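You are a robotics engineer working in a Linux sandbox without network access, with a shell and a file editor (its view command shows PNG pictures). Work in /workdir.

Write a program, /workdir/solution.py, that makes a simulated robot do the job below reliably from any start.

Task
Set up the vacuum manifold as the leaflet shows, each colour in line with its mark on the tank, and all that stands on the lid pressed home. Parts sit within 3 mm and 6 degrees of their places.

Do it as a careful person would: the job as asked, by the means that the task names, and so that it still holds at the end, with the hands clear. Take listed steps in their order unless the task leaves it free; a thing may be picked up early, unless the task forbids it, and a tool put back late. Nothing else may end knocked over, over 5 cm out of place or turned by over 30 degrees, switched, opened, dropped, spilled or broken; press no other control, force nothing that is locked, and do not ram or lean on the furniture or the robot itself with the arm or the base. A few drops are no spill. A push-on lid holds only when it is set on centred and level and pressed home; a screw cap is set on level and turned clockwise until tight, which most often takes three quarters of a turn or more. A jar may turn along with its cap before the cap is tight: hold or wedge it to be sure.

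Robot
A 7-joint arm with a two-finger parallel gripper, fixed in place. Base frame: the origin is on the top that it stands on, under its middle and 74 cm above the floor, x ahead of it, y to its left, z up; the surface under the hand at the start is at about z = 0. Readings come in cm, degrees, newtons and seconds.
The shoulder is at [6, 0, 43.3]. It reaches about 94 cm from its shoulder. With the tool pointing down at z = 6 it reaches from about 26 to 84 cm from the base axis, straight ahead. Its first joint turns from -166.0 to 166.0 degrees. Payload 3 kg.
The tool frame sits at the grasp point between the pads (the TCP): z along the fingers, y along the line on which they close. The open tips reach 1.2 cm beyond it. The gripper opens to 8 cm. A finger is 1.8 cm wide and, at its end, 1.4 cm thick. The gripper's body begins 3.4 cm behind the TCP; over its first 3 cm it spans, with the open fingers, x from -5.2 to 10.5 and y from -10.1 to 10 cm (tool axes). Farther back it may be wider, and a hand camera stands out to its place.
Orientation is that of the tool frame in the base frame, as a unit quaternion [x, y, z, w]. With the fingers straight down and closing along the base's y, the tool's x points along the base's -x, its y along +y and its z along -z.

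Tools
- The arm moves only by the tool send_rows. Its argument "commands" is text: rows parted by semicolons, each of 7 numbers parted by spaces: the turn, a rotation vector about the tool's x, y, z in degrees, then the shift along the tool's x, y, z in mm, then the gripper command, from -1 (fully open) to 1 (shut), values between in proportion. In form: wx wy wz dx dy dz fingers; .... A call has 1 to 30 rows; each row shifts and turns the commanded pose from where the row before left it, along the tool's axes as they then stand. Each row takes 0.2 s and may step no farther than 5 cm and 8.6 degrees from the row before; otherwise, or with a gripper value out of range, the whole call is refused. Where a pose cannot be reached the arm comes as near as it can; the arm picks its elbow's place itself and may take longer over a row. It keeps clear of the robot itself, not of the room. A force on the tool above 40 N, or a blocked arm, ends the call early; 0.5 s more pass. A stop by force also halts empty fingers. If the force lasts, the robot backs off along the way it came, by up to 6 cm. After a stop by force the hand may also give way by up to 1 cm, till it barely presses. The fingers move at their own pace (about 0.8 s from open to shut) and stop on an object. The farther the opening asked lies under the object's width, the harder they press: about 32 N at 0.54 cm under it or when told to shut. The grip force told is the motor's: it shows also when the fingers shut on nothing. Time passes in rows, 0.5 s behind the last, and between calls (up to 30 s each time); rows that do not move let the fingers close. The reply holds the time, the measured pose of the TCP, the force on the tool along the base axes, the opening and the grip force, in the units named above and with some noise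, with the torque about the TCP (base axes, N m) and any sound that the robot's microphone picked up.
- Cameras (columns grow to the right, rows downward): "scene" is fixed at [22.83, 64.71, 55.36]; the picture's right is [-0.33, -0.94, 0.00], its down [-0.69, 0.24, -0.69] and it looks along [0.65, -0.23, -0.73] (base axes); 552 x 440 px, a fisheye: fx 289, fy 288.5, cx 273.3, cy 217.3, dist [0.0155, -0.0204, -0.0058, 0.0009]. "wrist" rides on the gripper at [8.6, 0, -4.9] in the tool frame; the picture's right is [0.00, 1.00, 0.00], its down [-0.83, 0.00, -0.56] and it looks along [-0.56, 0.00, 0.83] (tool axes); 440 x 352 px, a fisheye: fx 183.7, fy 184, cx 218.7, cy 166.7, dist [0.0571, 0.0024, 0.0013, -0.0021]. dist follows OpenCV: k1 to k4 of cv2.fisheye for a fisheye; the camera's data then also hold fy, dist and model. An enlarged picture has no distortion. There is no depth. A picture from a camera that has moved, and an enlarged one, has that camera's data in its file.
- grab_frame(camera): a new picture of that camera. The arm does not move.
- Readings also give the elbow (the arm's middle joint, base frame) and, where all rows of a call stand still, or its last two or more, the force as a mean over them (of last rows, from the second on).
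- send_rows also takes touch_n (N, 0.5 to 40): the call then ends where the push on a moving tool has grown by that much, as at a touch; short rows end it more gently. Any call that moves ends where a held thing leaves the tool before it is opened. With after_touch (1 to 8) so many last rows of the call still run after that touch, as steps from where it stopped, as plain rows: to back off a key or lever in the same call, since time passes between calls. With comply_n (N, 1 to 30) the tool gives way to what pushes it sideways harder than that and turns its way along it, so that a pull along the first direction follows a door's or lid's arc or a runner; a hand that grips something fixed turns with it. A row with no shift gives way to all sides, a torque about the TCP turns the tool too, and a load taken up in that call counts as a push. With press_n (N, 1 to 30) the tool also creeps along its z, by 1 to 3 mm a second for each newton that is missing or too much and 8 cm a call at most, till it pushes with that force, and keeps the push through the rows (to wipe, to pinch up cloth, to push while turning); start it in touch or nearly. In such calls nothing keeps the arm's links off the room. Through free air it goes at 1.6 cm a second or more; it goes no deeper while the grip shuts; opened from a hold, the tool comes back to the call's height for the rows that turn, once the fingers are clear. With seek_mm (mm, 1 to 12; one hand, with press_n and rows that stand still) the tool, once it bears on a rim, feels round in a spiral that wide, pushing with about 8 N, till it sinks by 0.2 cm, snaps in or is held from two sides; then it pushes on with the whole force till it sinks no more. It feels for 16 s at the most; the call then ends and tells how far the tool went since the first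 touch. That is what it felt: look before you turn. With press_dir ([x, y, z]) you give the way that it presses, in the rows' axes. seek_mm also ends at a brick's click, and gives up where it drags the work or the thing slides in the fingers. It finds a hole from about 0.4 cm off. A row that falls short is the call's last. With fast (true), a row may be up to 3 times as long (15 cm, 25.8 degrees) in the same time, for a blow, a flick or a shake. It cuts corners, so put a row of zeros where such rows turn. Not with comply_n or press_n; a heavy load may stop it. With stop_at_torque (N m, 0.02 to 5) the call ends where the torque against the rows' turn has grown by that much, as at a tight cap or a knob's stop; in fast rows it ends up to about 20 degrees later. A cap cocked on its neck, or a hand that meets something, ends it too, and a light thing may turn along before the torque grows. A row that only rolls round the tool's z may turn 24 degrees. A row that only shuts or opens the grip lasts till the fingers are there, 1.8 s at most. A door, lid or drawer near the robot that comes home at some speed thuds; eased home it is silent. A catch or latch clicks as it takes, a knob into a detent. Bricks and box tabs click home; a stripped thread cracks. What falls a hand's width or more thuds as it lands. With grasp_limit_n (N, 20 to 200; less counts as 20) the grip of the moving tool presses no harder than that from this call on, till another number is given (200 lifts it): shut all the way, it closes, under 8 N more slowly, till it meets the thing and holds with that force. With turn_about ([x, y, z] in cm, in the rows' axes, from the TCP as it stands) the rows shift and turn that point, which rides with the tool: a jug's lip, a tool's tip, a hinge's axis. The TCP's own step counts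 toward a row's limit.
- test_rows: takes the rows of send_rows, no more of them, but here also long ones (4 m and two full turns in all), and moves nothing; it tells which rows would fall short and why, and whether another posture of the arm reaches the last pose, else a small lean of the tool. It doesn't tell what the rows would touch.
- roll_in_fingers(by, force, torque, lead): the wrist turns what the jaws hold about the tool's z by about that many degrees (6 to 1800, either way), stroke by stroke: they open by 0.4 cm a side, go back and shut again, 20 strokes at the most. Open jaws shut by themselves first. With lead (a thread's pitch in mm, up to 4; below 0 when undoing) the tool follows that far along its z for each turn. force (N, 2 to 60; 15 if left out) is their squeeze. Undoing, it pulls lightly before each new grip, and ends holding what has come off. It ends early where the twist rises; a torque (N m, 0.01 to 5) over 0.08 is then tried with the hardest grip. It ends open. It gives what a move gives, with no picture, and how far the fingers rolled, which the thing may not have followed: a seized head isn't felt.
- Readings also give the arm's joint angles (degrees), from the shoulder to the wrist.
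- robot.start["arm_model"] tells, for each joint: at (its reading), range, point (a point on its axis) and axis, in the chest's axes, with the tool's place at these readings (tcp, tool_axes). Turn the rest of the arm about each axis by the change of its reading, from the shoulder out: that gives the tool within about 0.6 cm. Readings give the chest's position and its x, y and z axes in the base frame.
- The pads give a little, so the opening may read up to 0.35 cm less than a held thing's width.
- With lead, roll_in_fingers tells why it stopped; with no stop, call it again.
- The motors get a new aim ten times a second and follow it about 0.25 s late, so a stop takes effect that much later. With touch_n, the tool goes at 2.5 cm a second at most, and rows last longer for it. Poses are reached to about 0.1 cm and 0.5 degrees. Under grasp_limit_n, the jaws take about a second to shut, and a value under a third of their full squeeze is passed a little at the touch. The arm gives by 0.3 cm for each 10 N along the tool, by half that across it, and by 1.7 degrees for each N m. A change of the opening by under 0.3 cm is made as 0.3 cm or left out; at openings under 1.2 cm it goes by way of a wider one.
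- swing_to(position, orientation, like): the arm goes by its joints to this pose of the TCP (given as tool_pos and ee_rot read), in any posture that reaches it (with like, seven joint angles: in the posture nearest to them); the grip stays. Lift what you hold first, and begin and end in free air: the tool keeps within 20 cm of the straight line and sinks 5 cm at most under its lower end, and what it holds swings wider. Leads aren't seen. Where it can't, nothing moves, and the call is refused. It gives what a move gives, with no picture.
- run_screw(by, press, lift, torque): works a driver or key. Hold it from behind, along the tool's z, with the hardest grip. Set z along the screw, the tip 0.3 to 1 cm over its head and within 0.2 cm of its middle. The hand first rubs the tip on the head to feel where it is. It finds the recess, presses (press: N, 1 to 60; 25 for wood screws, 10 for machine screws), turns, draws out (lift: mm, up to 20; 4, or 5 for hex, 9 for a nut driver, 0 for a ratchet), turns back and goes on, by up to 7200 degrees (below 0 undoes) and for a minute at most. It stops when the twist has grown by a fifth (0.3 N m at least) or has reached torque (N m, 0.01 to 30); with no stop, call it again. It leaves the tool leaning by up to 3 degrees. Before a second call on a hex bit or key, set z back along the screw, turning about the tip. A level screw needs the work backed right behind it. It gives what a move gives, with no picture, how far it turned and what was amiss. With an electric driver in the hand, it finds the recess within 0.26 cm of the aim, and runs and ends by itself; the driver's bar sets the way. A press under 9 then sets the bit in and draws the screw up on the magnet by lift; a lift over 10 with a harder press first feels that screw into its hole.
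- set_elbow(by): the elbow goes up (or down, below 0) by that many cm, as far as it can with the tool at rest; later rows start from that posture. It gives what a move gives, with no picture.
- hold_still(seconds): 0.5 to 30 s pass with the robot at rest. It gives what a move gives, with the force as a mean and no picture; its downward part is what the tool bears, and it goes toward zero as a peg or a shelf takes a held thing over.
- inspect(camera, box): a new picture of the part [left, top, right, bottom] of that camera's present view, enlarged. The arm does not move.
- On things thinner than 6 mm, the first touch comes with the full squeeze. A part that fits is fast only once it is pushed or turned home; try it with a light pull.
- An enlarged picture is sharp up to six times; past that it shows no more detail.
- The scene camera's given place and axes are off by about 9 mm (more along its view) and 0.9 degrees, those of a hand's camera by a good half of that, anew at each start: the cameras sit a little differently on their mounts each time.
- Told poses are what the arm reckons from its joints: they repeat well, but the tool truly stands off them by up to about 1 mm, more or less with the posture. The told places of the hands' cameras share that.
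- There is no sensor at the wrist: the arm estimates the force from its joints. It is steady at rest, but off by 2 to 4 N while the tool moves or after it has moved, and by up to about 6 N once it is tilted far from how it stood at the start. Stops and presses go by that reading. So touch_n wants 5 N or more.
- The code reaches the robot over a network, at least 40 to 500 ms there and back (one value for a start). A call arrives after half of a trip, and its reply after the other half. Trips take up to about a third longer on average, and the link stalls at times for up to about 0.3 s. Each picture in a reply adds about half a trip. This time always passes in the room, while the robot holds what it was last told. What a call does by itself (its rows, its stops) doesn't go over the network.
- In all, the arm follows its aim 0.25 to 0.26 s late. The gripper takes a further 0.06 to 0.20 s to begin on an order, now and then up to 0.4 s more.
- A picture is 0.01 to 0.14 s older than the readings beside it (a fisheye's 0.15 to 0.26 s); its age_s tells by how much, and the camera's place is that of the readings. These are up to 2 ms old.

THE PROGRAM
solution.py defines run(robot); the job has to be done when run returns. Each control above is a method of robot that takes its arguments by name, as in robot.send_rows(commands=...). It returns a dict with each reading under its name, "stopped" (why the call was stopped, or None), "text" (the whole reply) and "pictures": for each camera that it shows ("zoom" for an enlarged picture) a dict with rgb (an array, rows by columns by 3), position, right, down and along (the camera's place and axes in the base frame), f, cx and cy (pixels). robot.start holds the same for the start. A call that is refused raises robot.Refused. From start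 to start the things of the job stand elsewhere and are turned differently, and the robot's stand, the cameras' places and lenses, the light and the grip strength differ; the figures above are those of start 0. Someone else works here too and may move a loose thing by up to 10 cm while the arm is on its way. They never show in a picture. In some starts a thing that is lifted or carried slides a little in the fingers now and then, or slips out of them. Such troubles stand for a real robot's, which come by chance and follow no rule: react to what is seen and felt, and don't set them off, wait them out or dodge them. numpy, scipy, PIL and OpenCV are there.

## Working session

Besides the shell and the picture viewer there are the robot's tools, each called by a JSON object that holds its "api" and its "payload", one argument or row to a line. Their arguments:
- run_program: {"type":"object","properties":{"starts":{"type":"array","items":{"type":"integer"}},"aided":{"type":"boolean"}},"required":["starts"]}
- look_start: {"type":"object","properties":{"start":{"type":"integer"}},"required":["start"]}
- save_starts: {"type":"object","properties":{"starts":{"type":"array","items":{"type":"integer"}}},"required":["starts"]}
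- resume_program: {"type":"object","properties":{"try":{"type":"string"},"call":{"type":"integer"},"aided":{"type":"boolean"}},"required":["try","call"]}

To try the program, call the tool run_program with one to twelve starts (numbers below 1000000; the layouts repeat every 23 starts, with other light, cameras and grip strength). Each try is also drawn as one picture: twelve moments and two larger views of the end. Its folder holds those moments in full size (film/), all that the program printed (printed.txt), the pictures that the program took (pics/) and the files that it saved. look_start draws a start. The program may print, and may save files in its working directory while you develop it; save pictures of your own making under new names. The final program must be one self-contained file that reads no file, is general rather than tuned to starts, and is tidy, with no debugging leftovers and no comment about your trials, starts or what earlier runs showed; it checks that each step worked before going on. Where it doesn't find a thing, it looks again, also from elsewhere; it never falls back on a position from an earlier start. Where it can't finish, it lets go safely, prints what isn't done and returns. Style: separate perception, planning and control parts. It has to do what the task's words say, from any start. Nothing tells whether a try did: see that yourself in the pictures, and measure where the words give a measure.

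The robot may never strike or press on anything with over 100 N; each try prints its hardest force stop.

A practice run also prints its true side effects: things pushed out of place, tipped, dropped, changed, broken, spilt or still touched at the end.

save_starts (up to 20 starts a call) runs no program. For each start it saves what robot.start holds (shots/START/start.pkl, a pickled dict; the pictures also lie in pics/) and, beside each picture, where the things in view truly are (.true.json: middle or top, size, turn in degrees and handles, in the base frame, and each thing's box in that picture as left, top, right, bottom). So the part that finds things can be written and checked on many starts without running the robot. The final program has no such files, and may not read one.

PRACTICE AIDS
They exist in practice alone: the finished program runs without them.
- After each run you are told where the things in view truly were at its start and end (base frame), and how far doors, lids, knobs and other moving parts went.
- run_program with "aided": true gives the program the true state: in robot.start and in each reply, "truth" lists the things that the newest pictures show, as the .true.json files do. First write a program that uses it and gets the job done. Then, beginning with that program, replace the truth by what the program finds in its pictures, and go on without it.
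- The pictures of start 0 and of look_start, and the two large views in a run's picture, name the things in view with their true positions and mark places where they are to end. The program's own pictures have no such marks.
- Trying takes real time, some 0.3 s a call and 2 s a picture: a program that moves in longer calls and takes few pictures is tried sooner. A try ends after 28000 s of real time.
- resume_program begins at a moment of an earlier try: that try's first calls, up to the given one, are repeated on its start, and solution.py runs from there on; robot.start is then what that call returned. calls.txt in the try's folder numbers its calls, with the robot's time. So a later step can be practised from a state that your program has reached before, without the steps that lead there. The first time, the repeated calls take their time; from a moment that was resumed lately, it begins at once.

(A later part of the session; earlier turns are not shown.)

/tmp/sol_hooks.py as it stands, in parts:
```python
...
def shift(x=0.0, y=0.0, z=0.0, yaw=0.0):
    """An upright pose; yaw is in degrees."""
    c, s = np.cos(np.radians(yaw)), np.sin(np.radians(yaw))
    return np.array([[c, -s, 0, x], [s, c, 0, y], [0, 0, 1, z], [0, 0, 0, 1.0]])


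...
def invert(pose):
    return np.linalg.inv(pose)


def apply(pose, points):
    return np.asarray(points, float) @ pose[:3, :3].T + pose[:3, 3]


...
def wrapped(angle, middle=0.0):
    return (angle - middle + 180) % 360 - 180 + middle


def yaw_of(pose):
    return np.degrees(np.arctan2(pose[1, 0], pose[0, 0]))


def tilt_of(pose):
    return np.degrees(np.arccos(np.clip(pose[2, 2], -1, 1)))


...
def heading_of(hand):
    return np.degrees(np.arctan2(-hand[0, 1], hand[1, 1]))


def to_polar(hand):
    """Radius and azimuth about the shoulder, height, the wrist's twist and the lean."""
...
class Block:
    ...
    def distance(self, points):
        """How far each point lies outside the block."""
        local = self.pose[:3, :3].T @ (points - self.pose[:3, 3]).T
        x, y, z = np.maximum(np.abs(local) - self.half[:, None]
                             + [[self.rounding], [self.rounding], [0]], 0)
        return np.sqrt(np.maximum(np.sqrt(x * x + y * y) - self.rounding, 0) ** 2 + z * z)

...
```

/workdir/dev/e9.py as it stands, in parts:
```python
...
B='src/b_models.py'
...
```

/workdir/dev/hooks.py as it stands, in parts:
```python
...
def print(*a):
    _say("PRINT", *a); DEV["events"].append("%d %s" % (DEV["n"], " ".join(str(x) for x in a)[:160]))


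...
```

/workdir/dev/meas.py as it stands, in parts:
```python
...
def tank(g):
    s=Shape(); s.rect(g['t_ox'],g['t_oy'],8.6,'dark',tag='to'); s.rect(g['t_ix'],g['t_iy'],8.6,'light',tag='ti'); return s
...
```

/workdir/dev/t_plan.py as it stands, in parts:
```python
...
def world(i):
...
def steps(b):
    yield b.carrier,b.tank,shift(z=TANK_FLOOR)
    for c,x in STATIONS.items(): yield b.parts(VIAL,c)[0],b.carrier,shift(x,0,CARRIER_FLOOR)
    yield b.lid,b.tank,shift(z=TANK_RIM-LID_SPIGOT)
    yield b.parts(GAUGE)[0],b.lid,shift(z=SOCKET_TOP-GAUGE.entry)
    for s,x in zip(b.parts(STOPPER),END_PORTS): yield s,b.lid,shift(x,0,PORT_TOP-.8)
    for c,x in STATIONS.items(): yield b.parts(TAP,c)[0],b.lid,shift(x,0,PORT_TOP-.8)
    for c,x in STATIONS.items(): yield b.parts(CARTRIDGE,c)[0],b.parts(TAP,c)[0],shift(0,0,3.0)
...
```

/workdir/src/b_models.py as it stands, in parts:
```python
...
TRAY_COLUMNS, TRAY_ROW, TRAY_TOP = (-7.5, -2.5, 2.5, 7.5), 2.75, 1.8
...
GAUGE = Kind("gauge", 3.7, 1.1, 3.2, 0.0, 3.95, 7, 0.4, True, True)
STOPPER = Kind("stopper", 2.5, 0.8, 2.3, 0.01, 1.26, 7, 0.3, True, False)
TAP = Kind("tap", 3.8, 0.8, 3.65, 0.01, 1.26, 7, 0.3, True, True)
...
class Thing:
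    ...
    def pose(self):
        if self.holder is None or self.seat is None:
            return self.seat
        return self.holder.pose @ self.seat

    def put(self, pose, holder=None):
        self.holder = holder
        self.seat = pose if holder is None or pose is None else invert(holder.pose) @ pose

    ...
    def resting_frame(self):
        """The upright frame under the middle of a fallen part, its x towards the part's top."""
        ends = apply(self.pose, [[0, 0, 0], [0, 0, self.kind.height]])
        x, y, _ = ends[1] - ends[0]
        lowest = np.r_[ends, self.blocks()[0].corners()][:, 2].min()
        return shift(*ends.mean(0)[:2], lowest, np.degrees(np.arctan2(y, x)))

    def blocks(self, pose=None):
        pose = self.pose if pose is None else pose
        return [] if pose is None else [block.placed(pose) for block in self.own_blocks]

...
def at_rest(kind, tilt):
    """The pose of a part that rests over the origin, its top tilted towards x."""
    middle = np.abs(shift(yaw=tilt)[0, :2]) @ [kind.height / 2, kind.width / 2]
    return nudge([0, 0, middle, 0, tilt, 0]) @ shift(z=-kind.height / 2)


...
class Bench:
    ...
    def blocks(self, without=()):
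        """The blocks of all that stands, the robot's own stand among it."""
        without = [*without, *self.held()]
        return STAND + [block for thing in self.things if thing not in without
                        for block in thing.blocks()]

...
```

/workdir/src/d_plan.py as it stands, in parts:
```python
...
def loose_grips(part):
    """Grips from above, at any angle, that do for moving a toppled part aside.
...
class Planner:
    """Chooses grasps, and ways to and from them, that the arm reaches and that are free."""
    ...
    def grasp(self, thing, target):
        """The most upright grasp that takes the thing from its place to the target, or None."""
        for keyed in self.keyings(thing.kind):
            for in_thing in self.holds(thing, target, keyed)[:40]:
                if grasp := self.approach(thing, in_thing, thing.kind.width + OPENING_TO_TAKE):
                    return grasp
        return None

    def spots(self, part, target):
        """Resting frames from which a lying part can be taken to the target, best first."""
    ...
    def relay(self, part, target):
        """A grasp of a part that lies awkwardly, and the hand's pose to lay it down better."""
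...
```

```bash
cd /workdir; cat dev/t_lie.py; echo ------; cat dev/x_lie.py; echo ------; cat dev/hooks.py; echo -----; cat dev/build.sh dev/ed.py dev/show.sh
```

```text
import sys; B=sys.argv[1:]; sys.argv=sys.argv[:1]
exec(open('/workdir/dev/t_plan.py').read().split("if __name__")[0])
import collections
rng=np.random.default_rng(int(B[1])); S=collections.defaultdict(collections.Counter); TT=[]
for i in eval(B[0]):
    b=world(i); P=Planner(b)
    for th,h,seat in steps(b):
        tg=h.pose@seat
        if th.small and th.kind is not GAUGE and rng.random()<float(B[2]):
            o=th.pose; trays=[t for t in b.things if t.name=='tray']; t0=time.time()
            for _ in range(200):
                xy=o[:2,3]+rng.normal(size=2)*3+(tg-o)[:2,3]*rng.uniform(0,.6)*(rng.random()<.5)
                on=any(abs(l[0])<9.5 and abs(l[1])<4.7 for l in [apply(invert(t.pose),[*xy,0]) for t in trays])
                th.put(shift(*xy,TRAY_TOP*on,rng.uniform(0,360))@postures(th)[-1].part_pose); 
                axis=apply(th.pose,[[0,0,z] for z in np.linspace(0.2,th.kind.height-.3,8)])
                if clearance(axis,b.blocks([th]))>th.kind.width/2-0.02 and abs(apply(invert(b.tank.pose),[*xy,0])[1])>5: break
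            th.toppled=True; k=th.kind; target=o if k is VIAL else tg; first=th.pose; info=''
            g=P.grasp(th,target); res='direct'
            if not g:
                try:
                    g,end=P.relay(th,target); F=th.resting_frame(); hand=invert(F)@th.pose@g.hand
                    settled=[s for c,hd,op,s in loose_grips(th) if np.allclose(hd,hand,atol=1e-6)][0]
                    info='phi %.0f lean %.0f op %.1f'%(wrapped(2*heading_of(hand))/2,to_polar(th.pose@g.hand)[4],g.opening)
                    th.put(end@invert(settled)@postures(th)[-1].part_pose)
                    g=P.grasp(th,target); res='relay' if g else 'relay-bad'
                except Stuck: res='nospot' if not P.spots(th,target) else 'nopick'; g=None
            if g: info+=' final lean %.0f at r %.0f'%(180-tilt_of(g.hand),to_polar(th.pose)[0])
            S[k.name][res]+=1
            if len(B)>3: print(i,th.name,res,'r %.0f'%to_polar(first)[0],'on' if on else 'off',apply(invert(b.tank.pose)@first,[0,0,k.height/2]),info,'%.0fs'%(time.time()-t0),flush=True)
            th.toppled=False
        th.put(tg,h)
for k,v in S.items(): print(k,dict(v))
------


_rng = np.random.default_rng(int(time.time() * 1000) % 100000)
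SLIP = dict(armed=None, mode=None)
P_SLIP = dict(carrier=0, lid=0, vial=.3, gauge=0, stopper=.6, tap=.8, cartridge=.7)

@wrap(Job, "put")
def _(old, self, thing, holder, seat):
    if not SLIP["armed"]: 
        if thing.toppled: event("  PUT toppled", thing.name, "into", holder.name, "lean %.0f" % (180 - tilt_of(thing.seat)))
        return old(self, thing, holder, seat)
    SLIP["armed"] = None; arm = self.arm
    o = (self.origin[0].pose @ self.origin[1])[:3, 3]; t = (holder.pose @ seat)[:3, 3]
    for _ in range(300):
        p = o + np.r_[_rng.normal(size=2) * 2.0, 0] + (t - o) * _rng.uniform(0, .6) * (_rng.random() < .6)
        hand = shift(*(p - arm.aim[:3, 3])[:2]) @ at_height(arm.aim, thing.kind.grip + _rng.uniform(7, 12))
        if abs(apply(invert(self.bench.tank.pose), p)[1]) > 8 and reachable(hand) and clearance(apply(hand, hand_skin(3, thing.blocks(thing.seat))), self.bench.blocks()) > 1: break
    d = np.r_[(t - o)[:2] / np.linalg.norm((t - o)[:2]), 0] @ shift(yaw=_rng.uniform(-70, 70))[:3, :3] * _rng.uniform(.3, 1.5)
    hand = at_height(hand, max(hand[2, 3], _rng.uniform(12, 24))); first = shift(*-2 * d) @ hand
    self.pilot.go_to(at_height(first, HIGHWAY), first)
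    g = arm.gripped; arm.set_fingers(thing.kind.width + 0.6); arm.follow([shift(*2 * d + [0, 0, 1]) @ hand], stride=np.linalg.norm(d) * 1.1, rest=8); arm.follow([raised(arm.aim, 4)], rest=5); arm.open_to(0); arm.gripped = g
    event("SLIP", thing.name, "at", hand[:3, 3]); arm._check_grip()

@wrap(Job, "via_home")
def _(old, self, thing, target, home):
    return old(self, thing, target, home) or (SLIP["mode"] == "home" and bool(self.planner.spots(thing, home[0].pose @ home[1])))

@wrap(Planner, "relay")
def _(old, self, part, target):
    g, end = old(self, part, target); hand = invert(part.resting_frame()) @ part.pose @ g.hand
    event("  RELAY", part.name, "phi %.0f lean %.0f op %.1f" % (wrapped(2 * heading_of(hand)) / 2, to_polar(part.pose @ g.hand)[4], g.opening), "to", end[:2, 3])
    return g, end

def where(thing):
    T = DEV["truth"]; T = T["things"] if isinstance(T, dict) else T
    return [(t["centre"], t["tilt"], t["yaw"]) for t in T if thing.name in t["name"]]

@wrap(Lookout, "find_fallen")
def _(old, self, thing):
    n = DEV["n"]; before = apply(thing.pose, CENTRES[thing.kind.name])
    old(self, thing); t = true_of(thing); c = apply(thing.pose, CENTRES[thing.kind.name])
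    event("  FOUND", thing.name, c, "went", (c - before)[:2], "tilt %.0f" % tilt_of(thing.pose), "calls", DEV["n"] - n, "err", t and (np.array(t["centre"]) - c, t["tilt"]))

def _slip_run(self):
    self.lookout.survey()
    for thing, holder, seat in leaflet_steps(self.bench):
        if holder.kind and holder.root() is not self.bench.tank: continue
        SLIP["armed"] = _rng.random() < P_SLIP[thing.kind.name]; SLIP["mode"] = "home" if _rng.random() < .5 else "direct"
        tried = SLIP["armed"]
        if thing.kind is VIAL and not tried: continue
        try:
            self.carry_out(thing, holder, seat)
            if tried: event("RECOVERED", thing.name)
        except Exception as e:
            if not isinstance(e, (Stuck, Trouble)): DEV['events'].append(traceback.format_exc()[-500:])
            event("GAVE UP", thing.name, e, where(thing)); SLIP["armed"] = None
            self.arm.knocks = 0; self.snaps_due = self.arm.snaps
            try: self.withdraw()
            except (Stuck, Trouble) as e: event("withdraw", e)
            if not thing.small: break
            if thing.holder is None and thing.pose[2, 3] > 4: thing.put(None); self.bench.things.remove(thing)
    self.withdraw()
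Job.run = _slip_run
------


# ---------------------------------------------------------------- DEV HOOKS
import pickle, time, traceback, builtins, sys
np.set_printoptions(precision=2, suppress=True, linewidth=220)
DEV = dict(log=[], n=0, truth=None, job=None, t0=time.process_time(), w0=time.time(), txt=[], F=None, events=[])


def _say(*a):
    DEV["txt"].append("[%d %.0f] " % (DEV["n"], DEV.get("t", 0)) + " ".join(str(x) for x in a))


def print(*a):
    _say("PRINT", *a); DEV["events"].append("%d %s" % (DEV["n"], " ".join(str(x) for x in a)[:160]))


def event(*a):
    _say("EVENT", *a); DEV["events"].append("%d %s" % (DEV["n"], " ".join(str(x) for x in a)[:160]))


class Spy:
    def __init__(s, robot):
        s.r = robot; s.start = robot.start; s.Refused = robot.Refused

    def __getattr__(s, name):
        f = getattr(s.r, name)

        def call(**kw):
            r = f(**kw); DEV["n"] += 1; DEV["t"] = r.get("time_s", DEV.get("t", 0)); DEV["F"] = r.get("wrist_force", DEV["F"])
            if r.get("truth"): DEV["truth"] = r["truth"]
            extra = [l for l in r["text"].split("\n") if l and l.split(":")[0] not in (
                "time_s", "tool_pos", "ee_rot", "wrist_force", "torque", "opening", "finger_force", "joint angles", "elbow",
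                "chest position", "chest axes", "stops so far")]
            if name == "send_rows":
                extra = [l.split("; the commanded")[0][:200] for l in extra if not (l.startswith("ran") or "mean" in l or l.startswith("joints allow"))]
                extra = [l.replace("the force on the tool changed by as much as was asked", "TOUCH") for l in extra]
                if extra or "press_n" in kw: _say("      ~", kw.get("press_n", ""), extra, r["tool_pos"], "F", r["wrist_force"], "op", r["opening"])
                for l in extra:
                    if "limit" in l or "pop" in l or "thud" in l or "left" in l or "reach" in l or "blocked" in l: event(l[:70], r["joint angles"])
            elif name == "swing_to": _say("SWING", DEV.get("J"), r["joint angles"], np.array(r["tool_pos"]) - kw["position"], r["stopped"])
            if "joint angles" in r: DEV["J"] = r["joint angles"]
            if name != "send_rows" and "heard" in r["text"]: event(name, [l for l in extra if "heard" in l])
            return r
        return call


def wrap(cls, name):
    old = getattr(cls, name)
    def deco(f):
        setattr(cls, name, lambda self, *a, **k: f(old, self, *a, **k))
    return deco


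def keep(tag, pictures, eye, outline, pose0, pose, blocks, sup, name="", **more):
    p = pictures[-1]
    pack = lambda bl: [(b.pose, b.half, b.rounding, b.clear) for b in bl]
    DEV["log"].append(dict(tag="%d %s" % (DEV["n"], tag), pic=p.data, mount=eye.mount, outline=outline.rows, tubes=outline.tubes, pose0=pose0, pose=pose,
                           blocks=pack(blocks + p.riders), nriders=len(p.riders), hand=eye.arm.pose, sup=sup, truth=DEV["truth"], name=name, **more))


@wrap(Eye, "fit")
def _(old, self, pictures, outline, pose, blocks, spread, reach, pivot=None):
    new, f = old(self, pictures, outline, pose, blocks, spread, reach, pivot)
    if "dist" not in pictures[-1].data and sys._getframe(2).f_code.co_name != "<genexpr>":
        who = sys._getframe(2); th = who.f_locals.get("thing") or who.f_locals.get("part"); tag = "%s %s" % (who.f_code.co_name, th.name if th else "")
        _say("   fit", tag, "sup %.2f n %d" % (f.support, f.count), f.values)
        keep(tag, pictures, self, outline, pose, new, blocks, f.support, th.name if th else "", spread=spread, reach=reach, pivot=pivot)
    return new, f


@wrap(Eye, "sweep")
def _(old, self, picture, outline, poses, blocks, reach):
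    new = old(self, picture, outline, poses, blocks, reach)
    who = sys._getframe(2); th = who.f_locals.get("thing")
    if who.f_code.co_name == "see_held":
        keep("sweep " + th.name, [picture], self, outline, th.pose, new, blocks, 0, th.name)
    return new


@wrap(Eye, "calibrate")
def _(old, self, pictures, tank):
    ok = old(self, pictures, tank)
    _say("calibrate", ok, step_between(np.eye(4), self.mount), tank.pose[:3, 3], yaw_of(tank.pose))
    if not ok: event("calibration failed")
    return ok


@wrap(Planner, "grasp")
def _(old, self, thing, *a, **k):
    g = old(self, thing, *a, **k)
    if g: _say("GRASP", thing.name, to_polar(thing.pose @ g.hand), "ways", len(g.way_in), len(g.way_out))
    return g


CENTRES = dict(carrier=(0, 0, 3.2), vial=(0, 0, 2.9), lid=(0, 0, 1.9), gauge=(0, 0, 1.85), stopper=(0, 0, 1.25), tap=(0, -.3, 1.9), cartridge=(0, 0, 3.3))


def true_of(thing, far=3):
    T = DEV["truth"]
    if not T: return None
    T = T["things"] if isinstance(T, dict) else T
    me = apply(thing.pose, CENTRES[thing.kind.name])
    c = [t for t in T if thing.name in t["name"] and np.linalg.norm(me - t["centre"]) < far]
    return min(c, key=lambda t: np.linalg.norm(me - t["centre"])) if c else None


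def report(thing, tag):
    t = true_of(thing)
    if t:
        d = (np.array(t["centre"]) - apply(thing.pose, CENTRES[thing.kind.name])) @ DEV["job"].arm.pose[:3, :3]
        dy = wrapped(t["yaw"] - yaw_of(thing.pose))
        bad = np.abs(d).max() > 0.25 or abs(t["tilt"] - tilt_of(thing.pose)) > 2 or (thing.kind.keyed and abs(dy) > 2.5)
        (event if bad else _say)("   TRUE", tag, thing.name, d, "yaw %.1f tilt %s/%.1f" % (dy, t["tilt"], tilt_of(thing.pose)))


@wrap(Lookout, "locate_held")
def _(old, self, thing, *a):
    seat = thing.seat.copy()
    r = old(self, thing, *a)
    new = thing.seat; thing.seat = seat; report(thing, "held"); thing.seat = new
    if not np.allclose(new, seat):
        report(thing, "held-after"); d = step_between(seat, new)
        if np.abs(d[:3]).max() > .2 or thing.kind not in (LID, CARRIER): event("slid", thing.name, d)
    return r


@wrap(Lookout, "see_held")
def _(old, self, thing, seat, *a, **k):
    r = old(self, thing, seat, *a, **k)
    _say("   SEE", sys._getframe(2).f_code.co_name, thing.name, "step", step_between(np.eye(4), r @ invert(seat)), "foot", (r - seat)[:3, 3])
    return r


@wrap(Lookout, "stands_right")
def _(old, self, thing, *a):
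    r = old(self, thing, *a); report(thing, "seated")
    if not r: event("not right", thing.name, DEV["txt"][-2 if DEV["truth"] else -1].split("sup")[-1])
    return r


@wrap(Lookout, "read_turn")
def _(old, self, thing):
    old(self, thing); _say("TURN", thing.name, "%.1f" % yaw_of(thing.seat)); report(thing, "turn")


@wrap(Job, "lower")
def _(old, self, thing, home):
    kind = thing.kind; _say("   lower", kind.name, "home", home[:3, 3]); n = DEV["n"]
    r = old(self, thing, home)
    _say("   LOWERED", kind.name, r, (self.arm.pose - home)[:3, 3], DEV["F"])
    if DEV["n"] - n > 2: event("sought", kind.name, r, (self.arm.pose - home)[:3, 3])
    return r


for _n in ("twist",):
    @wrap(Job, _n)
    def _(old, self, thing, *a, _n=_n):
        event(_n, thing.name, *["%.1f" % x for x in a]); return old(self, thing, *a)


@wrap(Job, "press_on")
def _(old, self, thing):
    n = self.arm.snaps; old(self, thing)
    (_say if self.arm.snaps > n and thing.kind in POINTERS else event)("press_on", thing.name, self.arm.snaps - n)


@wrap(Job, "__init__")
def _(old, self, robot):
    old(self, robot); DEV["job"] = self


_run = run


def run(robot):
    try:
        _run(Spy(robot))
    except Exception:
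        _say(traceback.format_exc()); DEV["events"].append(traceback.format_exc()[-600:])
    for t in DEV["job"].bench.things:
        if t.holder is None and t.pose is not None: _say("END", t.name, t.pose[:3, 3], "%.1f" % yaw_of(t.pose))
    pickle.dump(DEV["log"], open("log.pkl", "wb"))
    _say("cpu %.0f wall %.0f snaps %d" % (time.process_time() - DEV["t0"], time.time() - DEV["w0"], DEV["job"].arm.snaps))
    open("log.txt", "w").write("\n".join(DEV["txt"]) + "\n"); open("events.txt", "w").write("\n".join(DEV["events"]) + "\n")
    builtins.print("snaps", DEV["job"].arm.snaps, "events", len(DEV["events"]))
-----
#!/bin/bash
cd /workdir; cat src/a_base.py src/b_models.py src/c_percept.py src/d_plan.py src/e_control.py src/f_job.py > solution.py
if [ "$1" != final ]; then cat dev/hooks.py >> solution.py; [ -n "$1" ] && cat "$1" >> solution.py; fi
python3 -m pyflakes solution.py 2>/dev/null; python3 -c "import ast;ast.parse(open('solution.py').read())"; wc -l solution.py
def sub(f,a,b):
    f='/workdir/'+f; s=open(f).read(); assert s.count(a)==1,(f,a,s.count(a)); open(f,'w').write(s.replace(a,b))
def between(f,a,b,new):
    f='/workdir/'+f; s=open(f).read(); i=s.index(a); j=s.index(b,i+1); open(f,'w').write(s[:i]+new+s[j:])
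#!/bin/bash
f=/workdir/runs/$1/log.txt; [ -f $f ] || f=/workdir/runs/$1/printed.txt
awk -v a=$2 -v b=$3 '{n=$1; gsub(/\[/,"",n); if ($0 ~ /^\[/) cur=n+0; if (cur>=a && cur<=b) print}' $f | sed "s/'stops so far: [0-9]*, the hardest at [0-9]* N',* *//; s/; the commanded pose.*'\]/]/" | grep -v "send_rows \[\]" | cut -c1-${4:-175}
```

```bash
cd /workdir; cat dev/t_plan.py | head -60; grep -n "via_home\|toppled" src_old7/f_job.py
```

```text
import sys,pickle,time,json; sys.path.insert(0,'/workdir/dev')
exec(''.join(open(f'/workdir/src/{n}.py').read() for n in ('a_base','b_models','c_percept','d_plan')))
np.set_printoptions(precision=0,suppress=True,linewidth=200)
def tr(i):
    t={}
    for c in ('scene','wrist'):
        for x in json.load(open(f'/workdir/shots/{i}/pics/000_{c}.true.json'))['things']: t[x['name']]=x
    f=lambda n,d: shift(*t[n]['centre'][:2],0,t[n]['yaw'])@shift(*d)
    return dict(tank=f('manifold tank',[-1.05,0]),carrier=f('vial carrier',[0,0]),lid=f('manifold lid',[0,0]),trayA=f('red vial',[-2.5,-2.75]),trayB=f('red cartridge',[-7.5,-2.75]))
def world(i):
    T=tr(i); b=Bench()
    b.tank.put(T['tank']); b.carrier.put(T['carrier']); b.lid.put(T['lid'])
    for k,plan,cols in (('trayA','vial tray','yellow blue red green green red blue yellow'.split()),('trayB','cartridge tray','blue yellow green red'.split()+[None]*3)):
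        t=make_tray(); t.put(T[k]); b.things.append(t)
        for (kind,seat),c in zip([(k,s) for k,ss in TRAY_PLANS[plan].items() for s in ss],cols):
            p=make_part(kind,c); p.holder,p.seat=t,seat; b.things.append(p)
    b.note_border()
    return b
def steps(b):
    yield b.carrier,b.tank,shift(z=TANK_FLOOR)
    for c,x in STATIONS.items(): yield b.parts(VIAL,c)[0],b.carrier,shift(x,0,CARRIER_FLOOR)
    yield b.lid,b.tank,shift(z=TANK_RIM-LID_SPIGOT)
    yield b.parts(GAUGE)[0],b.lid,shift(z=SOCKET_TOP-GAUGE.entry)
    for s,x in zip(b.parts(STOPPER),END_PORTS): yield s,b.lid,shift(x,0,PORT_TOP-.8)
    for c,x in STATIONS.items(): yield b.parts(TAP,c)[0],b.lid,shift(x,0,PORT_TOP-.8)
    for c,x in STATIONS.items(): yield b.parts(CARTRIDGE,c)[0],b.parts(TAP,c)[0],shift(0,0,3.0)
if __name__=='__main__':
  for i in eval(sys.argv[1]):
    d=pickle.load(open(f'/workdir/shots/{i}/start.pkl','rb')); b=world(i); P=Planner(b); out='%2d'%i; t0=time.time(); last=from_polar(50,0,27)
    for th,h,seat in steps(b):
        try:
            g=P.grasp(th,h.pose@seat); pol=to_polar(th.pose@g.hand); c,tg=P.placing(th,g.hand,h.pose@seat)
            side=[np.linalg.norm((w-th.pose@g.hand)[:2,3]) for w in (g.way_in[0],g.way_out[-1])]
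            top=at_height(tg@g.hand,HIGHWAY)
            bad=sum(not reachable(p) for p in sum(route(last,g.way_in[0])+route(g.way_out[-1],top),[])); last=top
            cl=clearance(apply(th.pose@g.hand,hand_skin(th.kind.width+1.2)),b.blocks([th])); cl2=clearance(apply(tg@g.hand,hand_skin(th.kind.width+.55)),b.blocks([th]))
            if pol[4] or abs(pol[3])>90 or max(side)>.1 or bad or min(cl,cl2)<.2 or len(sys.argv)>2:
                if abs(pol[4])>.1 or abs(pol[3])>90 or max(side)>.1 or bad or min(cl,cl2)<.2 or len(sys.argv)>2:
                    out+='\n    %-16s r%.0f tw%.0f>%.0f lean%.0f side %.0f/%.0f cl %.2f/%.2f %s'%(th.name,pol[0],pol[3],to_polar(top)[3],pol[4],*side,cl,cl2,'BAD%d'%bad if bad else '')
        except Stuck as e: out+='\n    STUCK '+th.name; tg=h.pose@seat
        th.put(tg,h)
    print(out,' %.0fs'%(time.time()-t0),flush=True)
141:            thing.holder, thing.seat, thing.toppled = holder, seat, False
198:            part.toppled = tilt_of(pose) > 25
361:        if thing.small and not thing.toppled:
415:        if not part.toppled:
420:        if not part.toppled:
461:        thing.holder, thing.seat, thing.toppled = holder, seat, False
534:                if thing.kind is VIAL and thing.toppled:
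```

```bash
cd /workdir; cat > dev/t_lie.py <<'EOF'
import sys; B=sys.argv[1:]; sys.argv=sys.argv[:1]
exec(open('/workdir/dev/t_plan.py').read().split("if __name__")[0])
import collections
rng=np.random.default_rng(int(B[1])); S=collections.defaultdict(collections.Counter); TT=[]
for i in eval(B[0]):
    b=world(i); P=Planner(b)
    for th,h,seat in steps(b):
        tg=h.pose@seat
        if th.small and th.kind is not GAUGE and rng.random()<float(B[2]):
            o=th.pose; trays=[t for t in b.things if t.name=='tray']; t0=time.time(); k=th.kind
            tilt=rng.choice({TAP:[90,111,180],STOPPER:[90,90,180]}.get(k,[90]))
            for _ in range(200):
                xy=o[:2,3]+rng.normal(size=2)*3+(tg-o)[:2,3]*rng.uniform(0,.6)*(rng.random()<.5)
                on=any(abs(l[0])<9.5 and abs(l[1])<4.7 for l in [apply(invert(t.pose),[*xy,0]) for t in trays])
                th.put(shift(*xy,TRAY_TOP*on,rng.uniform(0,360))@at_rest(k,tilt)); 
                axis=apply(th.pose,[[0,0,z] for z in np.linspace(0.2,th.kind.height-.3,8)])
                if min(bl.distance(axis).min() for bl in b.blocks([th]) if not (on and bl.half[0]==10))>th.kind.width/2-0.02 and abs(apply(invert(b.tank.pose),[*xy,0])[1])>5: break
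            th.toppled=True; first=th.pose; info=''; res=''
            for nm,target in (('home',o),('seat',tg)):
                th.put(first); g=P.grasp(th,target); r='direct'
                if not g:
                    try:
                        g,end=P.relay(th,target); F=th.resting_frame(); hand=invert(F)@th.pose@g.hand
                        settled=[s for c,hd,op,s in loose_grips(th) if np.allclose(hd,hand,atol=1e-6)][0]
                        info+=' phi %.0f lean %.0f op %.1f'%(wrapped(2*heading_of(hand))/2,to_polar(th.pose@g.hand)[4],g.opening)
                        if tilt==180: th.put(shift(*end[:2,3],0,yaw_of(end@invert(settled)))@at_rest(k,90))
                        else: th.put(end@invert(settled)@at_rest(k,tilt))
                        g=P.grasp(th,target); r='relay' if g else 'relay-bad'
                    except Stuck: r='nospot' if not P.spots(th,target) else 'nopick'; g=None
                if g: info+=' [%s lean %.0f r %.0f]'%(nm,180-tilt_of(g.hand),to_polar(th.pose)[0])
                res+=nm+':'+r+' '
            S[k.name+str(tilt)][res]+=1
            if len(B)>3: print(i,th.name,tilt,res,'r %.0f'%to_polar(first)[0],'on' if on else 'off',apply(invert(b.tank.pose)@first,[0,0,k.height/2]),info,'%.0fs'%(time.time()-t0),flush=True)
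            th.toppled=False
        th.put(tg,h)
for k,v in sorted(S.items()):
    print(k)
    for kk,vv in sorted(v.items()): print('    ',kk,vv)
EOF
export OMP_NUM_THREADS=1 OPENBLAS_NUM_THREADS=1
(timeout 550 python3 dev/t_lie.py "range(0,23,4)" 1 0.6 v > /tmp/l1.txt 2>&1 &  timeout 550 python3 dev/t_lie.py "range(2,23,4)" 2 0.6 v > /tmp/l2.txt 2>&1; wait); tail -n 30 /tmp/l1.txt | cut -c1-220; tail -n 30 /tmp/l2.txt | cut -c1-220
```

```text
4 green vial 90 home:direct seat:nospot  r 59 on [-13. -18.   3.]  [home lean 70 r 59] 18s
4 blue vial 90 home:relay seat:nospot  r 62 off [-10.  -7.   1.]  phi 45 lean -15 op 5.8 [home lean 45 r 51] 15s
4 green tap 90 home:relay seat:relay  r 75 on [-28. -15.   2.]  phi 0 lean 0 op 4.3 [home lean 45 r 47] phi 0 lean 0 op 4.3 [seat lean 45 r 47] 9s
4 blue tap 111 home:nospot seat:relay  r 64 on [-16. -14.   3.]  phi 0 lean 0 op 4.3 [seat lean 65 r 48] 17s
4 red cartridge 90 home:relay seat:relay  r 25 on [ 26. -14.   3.]  phi -30 lean -30 op 3.8 [home lean 45 r 46] phi -30 lean -30 op 3.8 [seat lean 45 r 46] 12s
4 yellow cartridge 90 home:nopick seat:nopick  r 44 off [ 9. -7.  1.]  22s
8 red vial 90 home:direct seat:nospot  r 62 on [ -9. -25.   3.]  [home lean 60 r 62] 10s
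8 yellow vial 90 home:relay seat:nospot  r 71 on [-23. -15.   3.]  phi -30 lean 0 op 4.1 [home lean 50 r 47] 15s
8 blue vial 90 home:relay seat:nospot  r 66 off [-12. -10.   1.]  phi 15 lean 0 op 3.4 [home lean 45 r 49] 14s
8 stopper 90 home:nospot seat:relay  r 49 off [ 2. -9.  1.]  phi -75 lean -30 op 3.9 [seat lean 45 r 45] 12s
8 stopper 180 home:nospot seat:relay  r 29 on [ 22. -17.   3.]  phi 30 lean -15 op 2.4 [seat lean 45 r 46] 20s
8 yellow tap 90 home:relay seat:relay  r 52 off [ -3. -15.   1.]  phi 0 lean 0 op 2.5 [home lean 45 r 49] phi 0 lean 0 op 2.5 [seat lean 45 r 49] 10s
8 red cartridge 90 home:nopick seat:nopick  r 43 off [13. -7.  1.]  19s
8 yellow cartridge 90 home:nopick seat:nopick  r 35 off [22. -9.  1.]  21s
8 green cartridge 90 home:relay seat:relay  r 26 on [ 30. -14.   3.]  phi 15 lean -30 op 3.3 [home lean 45 r 49] phi 15 lean -30 op 3.3 [seat lean 45 r 49] 20s
12 red vial 90 home:relay seat:nospot  r 52 on [  3. -18.   3.]  phi 0 lean 0 op 2.8 [home lean 50 r 75] 24s
12 green vial 90 home:relay seat:nospot  r 48 off [ 3. -9.  1.]  phi 30 lean 0 op 4.3 [home lean 45 r 75] 25s
12 blue vial 90 home:direct seat:nospot  r 56 off [ -3. -11.   1.]  [home lean 55 r 56] 13s
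12 stopper 90 home:nospot seat:relay  r 33 on [ 19. -13.   2.]  phi 60 lean 0 op 4.0 [seat lean 45 r 75] 19s
12 blue tap 90 home:direct seat:direct  r 54 on [  2. -21.   2.]  [home lean 60 r 54] [seat lean 65 r 54] 3s
12 red cartridge 90 home:relay seat:relay  r 23 on [30. -7.  3.]  phi -45 lean -15 op 5.8 [home lean 45 r 76] phi -45 lean -15 op 5.8 [seat lean 45 r 76] 12s
12 yellow cartridge 90 home:relay seat:relay  r 46 off [  7. -13.   1.]  phi -15 lean 0 op 3.2 [home lean 60 r 73] phi -15 lean 0 op 3.2 [seat lean 45 r 76] 14s
12 blue cartridge 90 home:relay seat:direct  r 38 on [ 14. -11.   3.]  phi 0 lean 0 op 2.8 [home lean 45 r 76] [seat lean 80 r 38] 7s
16 yellow vial 90 home:nopick seat:nospot  r 77 on [-27. -15.   3.]  12s
16 green vial 90 home:relay seat:nospot  r 68 on [-14. -14.   3.]  phi 0 lean 0 op 2.8 [home lean 45 r 48] 16s
16 blue vial 90 home:direct seat:nospot  r 78 on [-24. -10.   3.]  [home lean 50 r 78] 13s
16 stopper 90 home:nospot seat:relay  r 39 on [ 16. -17.   2.]  phi -60 lean 0 op 4.8 [seat lean 45 r 50] 12s
16 red tap 180 home:relay seat:relay  r 72 off [-20.  -9.   2.]  phi 30 lean -30 op 4.5 [home lean 45 r 53] phi 30 lean -30 op 4.5 [seat lean 45 r 53] 8s
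16 yellow tap 90 home:relay seat:relay  r 71 on [-19. -20.   2.]  phi 0 lean 0 op 4.3 [home lean 45 r 49] phi 0 lean 0 op 4.3 [seat lean 45 r 49] 7s
16 blue tap 90 home:direct seat:direct  r 73 on [-17. -19.   2.]  [home lean 55 r 73] [seat lean 55 r 73] 2s
6 stopper 180 home:nospot seat:relay  r 44 off [  7. -11.   1.]  phi 75 lean 0 op 2.4 [seat lean 45 r 28] 12s
6 red tap 90 home:direct seat:direct  r 66 on [-17. -14.   2.]  [home lean 65 r 66] [seat lean 65 r 66] 1s
6 green tap 90 home:direct seat:direct  r 74 on [-22. -14.   2.]  [home lean 60 r 74] [seat lean 60 r 74] 1s
6 red cartridge 90 home:relay seat:direct  r 32 off [ 21. -10.   1.]  phi 15 lean 0 op 3.3 [home lean 45 r 27] [seat lean 90 r 32] 6s
6 green cartridge 90 home:direct seat:direct  r 28 off [21. -9.  1.]  [home lean 60 r 28] [seat lean 55 r 28] 2s
10 red vial 90 home:relay seat:nospot  r 62 off [ -7. -12.   1.]  phi 0 lean -15 op 2.8 [home lean 60 r 75] 13s
10 yellow vial 90 home:relay seat:nospot  r 70 off [-17. -12.   1.]  phi 0 lean 0 op 2.8 [home lean 60 r 75] 15s
10 green vial 90 home:direct seat:nospot  r 42 off [ 10. -17.   1.]  [home lean 60 r 42] 14s
10 blue vial 90 home:relay seat:nospot  r 62 on [ -7. -18.   3.]  phi 0 lean 0 op 2.8 [home lean 60 r 75] 22s
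10 stopper 180 home:nospot seat:nopick  r 39 off [ 18. -24.   1.]  18s
10 stopper 90 home:nospot seat:nopick  r 40 off [13. -6.  1.]  13s
10 red tap 90 home:relay seat:relay  r 55 on [ -2. -20.   2.]  phi 0 lean 0 op 4.3 [home lean 45 r 32] phi 0 lean 0 op 4.3 [seat lean 45 r 32] 8s
10 yellow tap 180 home:relay seat:relay  r 47 off [  7. -18.   2.]  phi 0 lean 30 op 4.4 [home lean 60 r 75] phi 30 lean -15 op 4.6 [seat lean 45 r 25] 17s
10 blue tap 90 home:direct seat:direct  r 54 on [ -1. -23.   2.]  [home lean 50 r 54] [seat lean 45 r 54] 3s
10 red cartridge 90 home:relay seat:relay  r 19 on [ 32. -14.   3.]  phi -30 lean -15 op 4.4 [home lean 50 r 19] phi -30 lean -15 op 4.4 [seat lean 45 r 19] 19s
10 yellow cartridge 90 home:direct seat:direct  r 40 on [ 15. -20.   3.]  [home lean 55 r 40] [seat lean 45 r 40] 6s
10 green cartridge 90 home:relay seat:relay  r 29 on [ 27. -14.   3.]  phi -15 lean 0 op 3.2 [home lean 45 r 77] phi -15 lean 0 op 3.2 [seat lean 45 r 77] 23s
10 blue cartridge 90 home:direct seat:direct  r 38 on [ 19. -18.   3.]  [home lean 85 r 38] [seat lean 90 r 38] 3s
14 blue vial 90 home:relay seat:nospot  r 63 off [-13. -10.   1.]  phi 0 lean 0 op 2.8 [home lean 45 r 48] 22s
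14 stopper 90 home:nospot seat:relay  r 33 on [ 19. -17.   2.]  phi -15 lean 0 op 3.1 [seat lean 45 r 54] 19s
14 red tap 180 home:nopick seat:nopick  r 79 on [-26. -22.   4.]  22s
14 yellow tap 90 home:direct seat:relay  r 61 off [-10. -18.   1.]  [home lean 60 r 61] phi 0 lean 0 op 2.5 [seat lean 45 r 53] 5s
14 green tap 90 home:relay seat:relay  r 75 on [-25. -21.   2.]  phi 0 lean 0 op 4.3 [home lean 45 r 56] phi 0 lean 0 op 4.3 [seat lean 45 r 56] 8s
14 yellow cartridge 90 home:relay seat:relay  r 29 on [ 20. -12.   3.]  phi -15 lean 0 op 3.4 [home lean 50 r 55] phi -15 lean 0 op 3.4 [seat lean 45 r 55] 11s
14 green cartridge 90 home:direct seat:direct  r 30 on [ 22. -10.   3.]  [home lean 55 r 30] [seat lean 45 r 30] 3s
14 blue cartridge 90 home:direct seat:direct  r 42 on [ 12. -11.   3.]  [home lean 80 r 42] [seat lean 90 r 42] 2s
18 blue vial 90 home:direct seat:nospot  r 58 off [-7. -8.  1.]  [home lean 55 r 58] 8s
18 stopper 90 home:nospot seat:direct  r 49 on [  6. -17.   2.]  [seat lean 55 r 49] 11s
18 stopper 180 home:nospot seat:nopick  r 49 on [  6. -16.   3.]  21s
18 red tap 180 home:relay seat:nopick  r 66 on [-10. -21.   4.]  phi -30 lean 30 op 4.6 [home lean 60 r 76] 24s
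```

```bash
cd /workdir; cat dev/t_conf.py; export OMP_NUM_THREADS=1 OPENBLAS_NUM_THREADS=1; (timeout 570 python3 dev/t_conf.py 0 > /tmp/c0.txt 2>&1 & timeout 570 python3 dev/t_conf.py 1 > /tmp/c1.txt 2>&1; wait); cat /tmp/c0.txt /tmp/c1.txt | cut -c1-200 | tail -40
```

```text
import sys,json,time; B=sys.argv[1:]; sys.argv=sys.argv[:1]
exec(open('/workdir/dev/view.py').read().split("if __name__")[0])
from PIL import Image
KINDS={k.name:k for k in (VIAL,TAP,STOPPER,CARTRIDGE,GAUGE)}
CASES='/workdir/dev/conf.pkl'
import os
if not os.path.exists(CASES) or 'new' in B:
    cases=[]
    for d in sorted(glob.glob('/workdir/runs/03[124-9]_*')):
        if not os.path.exists(d+'/log.pkl'): continue
        L=pickle.load(open(d+'/log.pkl','rb')); seen=set()
        js=sorted(glob.glob(d+'/pics/*_zoom.json'),key=lambda f:int(f.split('/')[-1].split('_')[0])); J=[json.load(open(f)) for f in js]
        for l in L:
            if ('confirm' not in l['tag'] and 'fit_fallen' not in l['tag']) or l['tag'] in seen: continue
            seen.add(l['tag']); p=l['pic']
            k=[i for i,j in enumerate(J) if np.allclose(j['position'],p['position'],atol=.006) and abs(j['f']-p['f'])<.06 and np.allclose(j['along'],p['along'],atol=1e-3)]
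            if not k: continue
            a=dict(J[k[0]-1]); a['rgb']=np.array(Image.open(js[k[0]-1][:-4]+'png').convert('RGB'))
            T=l['truth']; T=T['things'] if isinstance(T,dict) else T
            cases.append(dict(run=d[-11:],tag=l['tag'],name=l['name'],pics=[a,p],mount=l['mount'],frame=l['pose0'],blocks=l['blocks'][:len(l['blocks'])-l['nriders']],truth=[t for t in T if l['name'] in t['name']]))
        del L
    pickle.dump(cases,open(CASES,'wb'))
cases=pickle.load(open(CASES,'rb')); print(len(cases))
class FB:
    def blocks(s,w=()): return s.b
last=None
for i,c in enumerate(cases):
    if i%2!=int(B[0]): continue
    n=c['name'].split(); part=make_part(KINDS[n[-1]],n[0] if len(n)>1 else None)
    e=Eye.__new__(Eye); e.mount=c['mount']; e.bench=FB(); e.bench.b=[Block(*b) for b in c['blocks']]
    F=c['frame']; t0=time.time(); pose=e.fit_fallen([Picture(p) for p in c['pics']],part,F)
    t=min(c['truth'],key=lambda t:np.linalg.norm(t['centre'][:2]-F[:2,3]),default=None)
    near=t and np.linalg.norm(t['centre'][:2]-F[:2,3])<2.5
    if pose is None: res='MISS %s'%t['tilt'] if near else 'none ok'
    elif not near: res='FALSE? tilt %.0f %s'%(tilt_of(pose),pose[:3,3])
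    else:
        err=t['centre']-apply(pose,[0,0,part.kind.height/2]); ok=abs(tilt_of(pose)-t['tilt'])<8 and np.abs(err).max()<.65
        res='ok' if ok else 'WRONG tilt %.0f/%s err %s'%(tilt_of(pose),t['tilt'],err)
    print(i,c['run'],c['tag'],res,flush=True)
85 034_start21 355 confirm red tap ok
87 034_start21 401 confirm red tap ok
89 034_start21 435 confirm yellow tap ok
91 034_start21 490 confirm yellow tap ok
93 034_start21 540 confirm yellow tap ok
95 034_start21 597 confirm green tap ok
97 034_start21 648 confirm green tap ok
99 034_start21 692 confirm green tap ok
101 /034_start4 70 confirm green vial none ok
103 /034_start4 84 confirm green vial none ok
105 /034_start4 103 confirm green vial ok
107 /034_start4 225 confirm stopper ok
109 /034_start4 329 confirm red tap none ok
111 /034_start4 345 confirm red tap none ok
113 /034_start4 366 confirm red tap none ok
115 /034_start4 404 confirm red tap none ok
117 /034_start4 443 confirm yellow tap ok
119 /034_start4 573 confirm green tap ok
121 /034_start4 601 confirm green tap ok
123 /034_start4 630 confirm green tap ok
125 /034_start4 669 confirm green tap none ok
127 /034_start4 696 confirm green tap none ok
129 /034_start4 745 confirm blue tap none ok
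131 /034_start4 777 confirm blue tap none ok
133 /034_start4 852 confirm yellow cartridge ok
135 /034_start4 891 confirm blue cartridge ok
137 /034_start9 163 confirm stopper none ok
139 /034_start9 189 confirm stopper MISS 180
141 /034_start9 338 confirm stopper none ok
143 /034_start9 546 confirm red tap ok
145 /034_start9 582 confirm red tap ok
147 /034_start9 618 confirm red tap ok
149 /034_start9 656 confirm red tap ok
151 /034_start9 692 confirm red tap ok
153 /034_start9 730 confirm red tap ok
155 /034_start9 766 confirm red tap ok
157 /034_start9 830 confirm yellow tap none ok
159 /034_start9 863 confirm yellow tap ok
161 /034_start9 998 confirm green tap WRONG tilt 170/180 err [-0.03 -0.23 -0.94]
163 /034_start9 1185 confirm yellow cartridge ok
```

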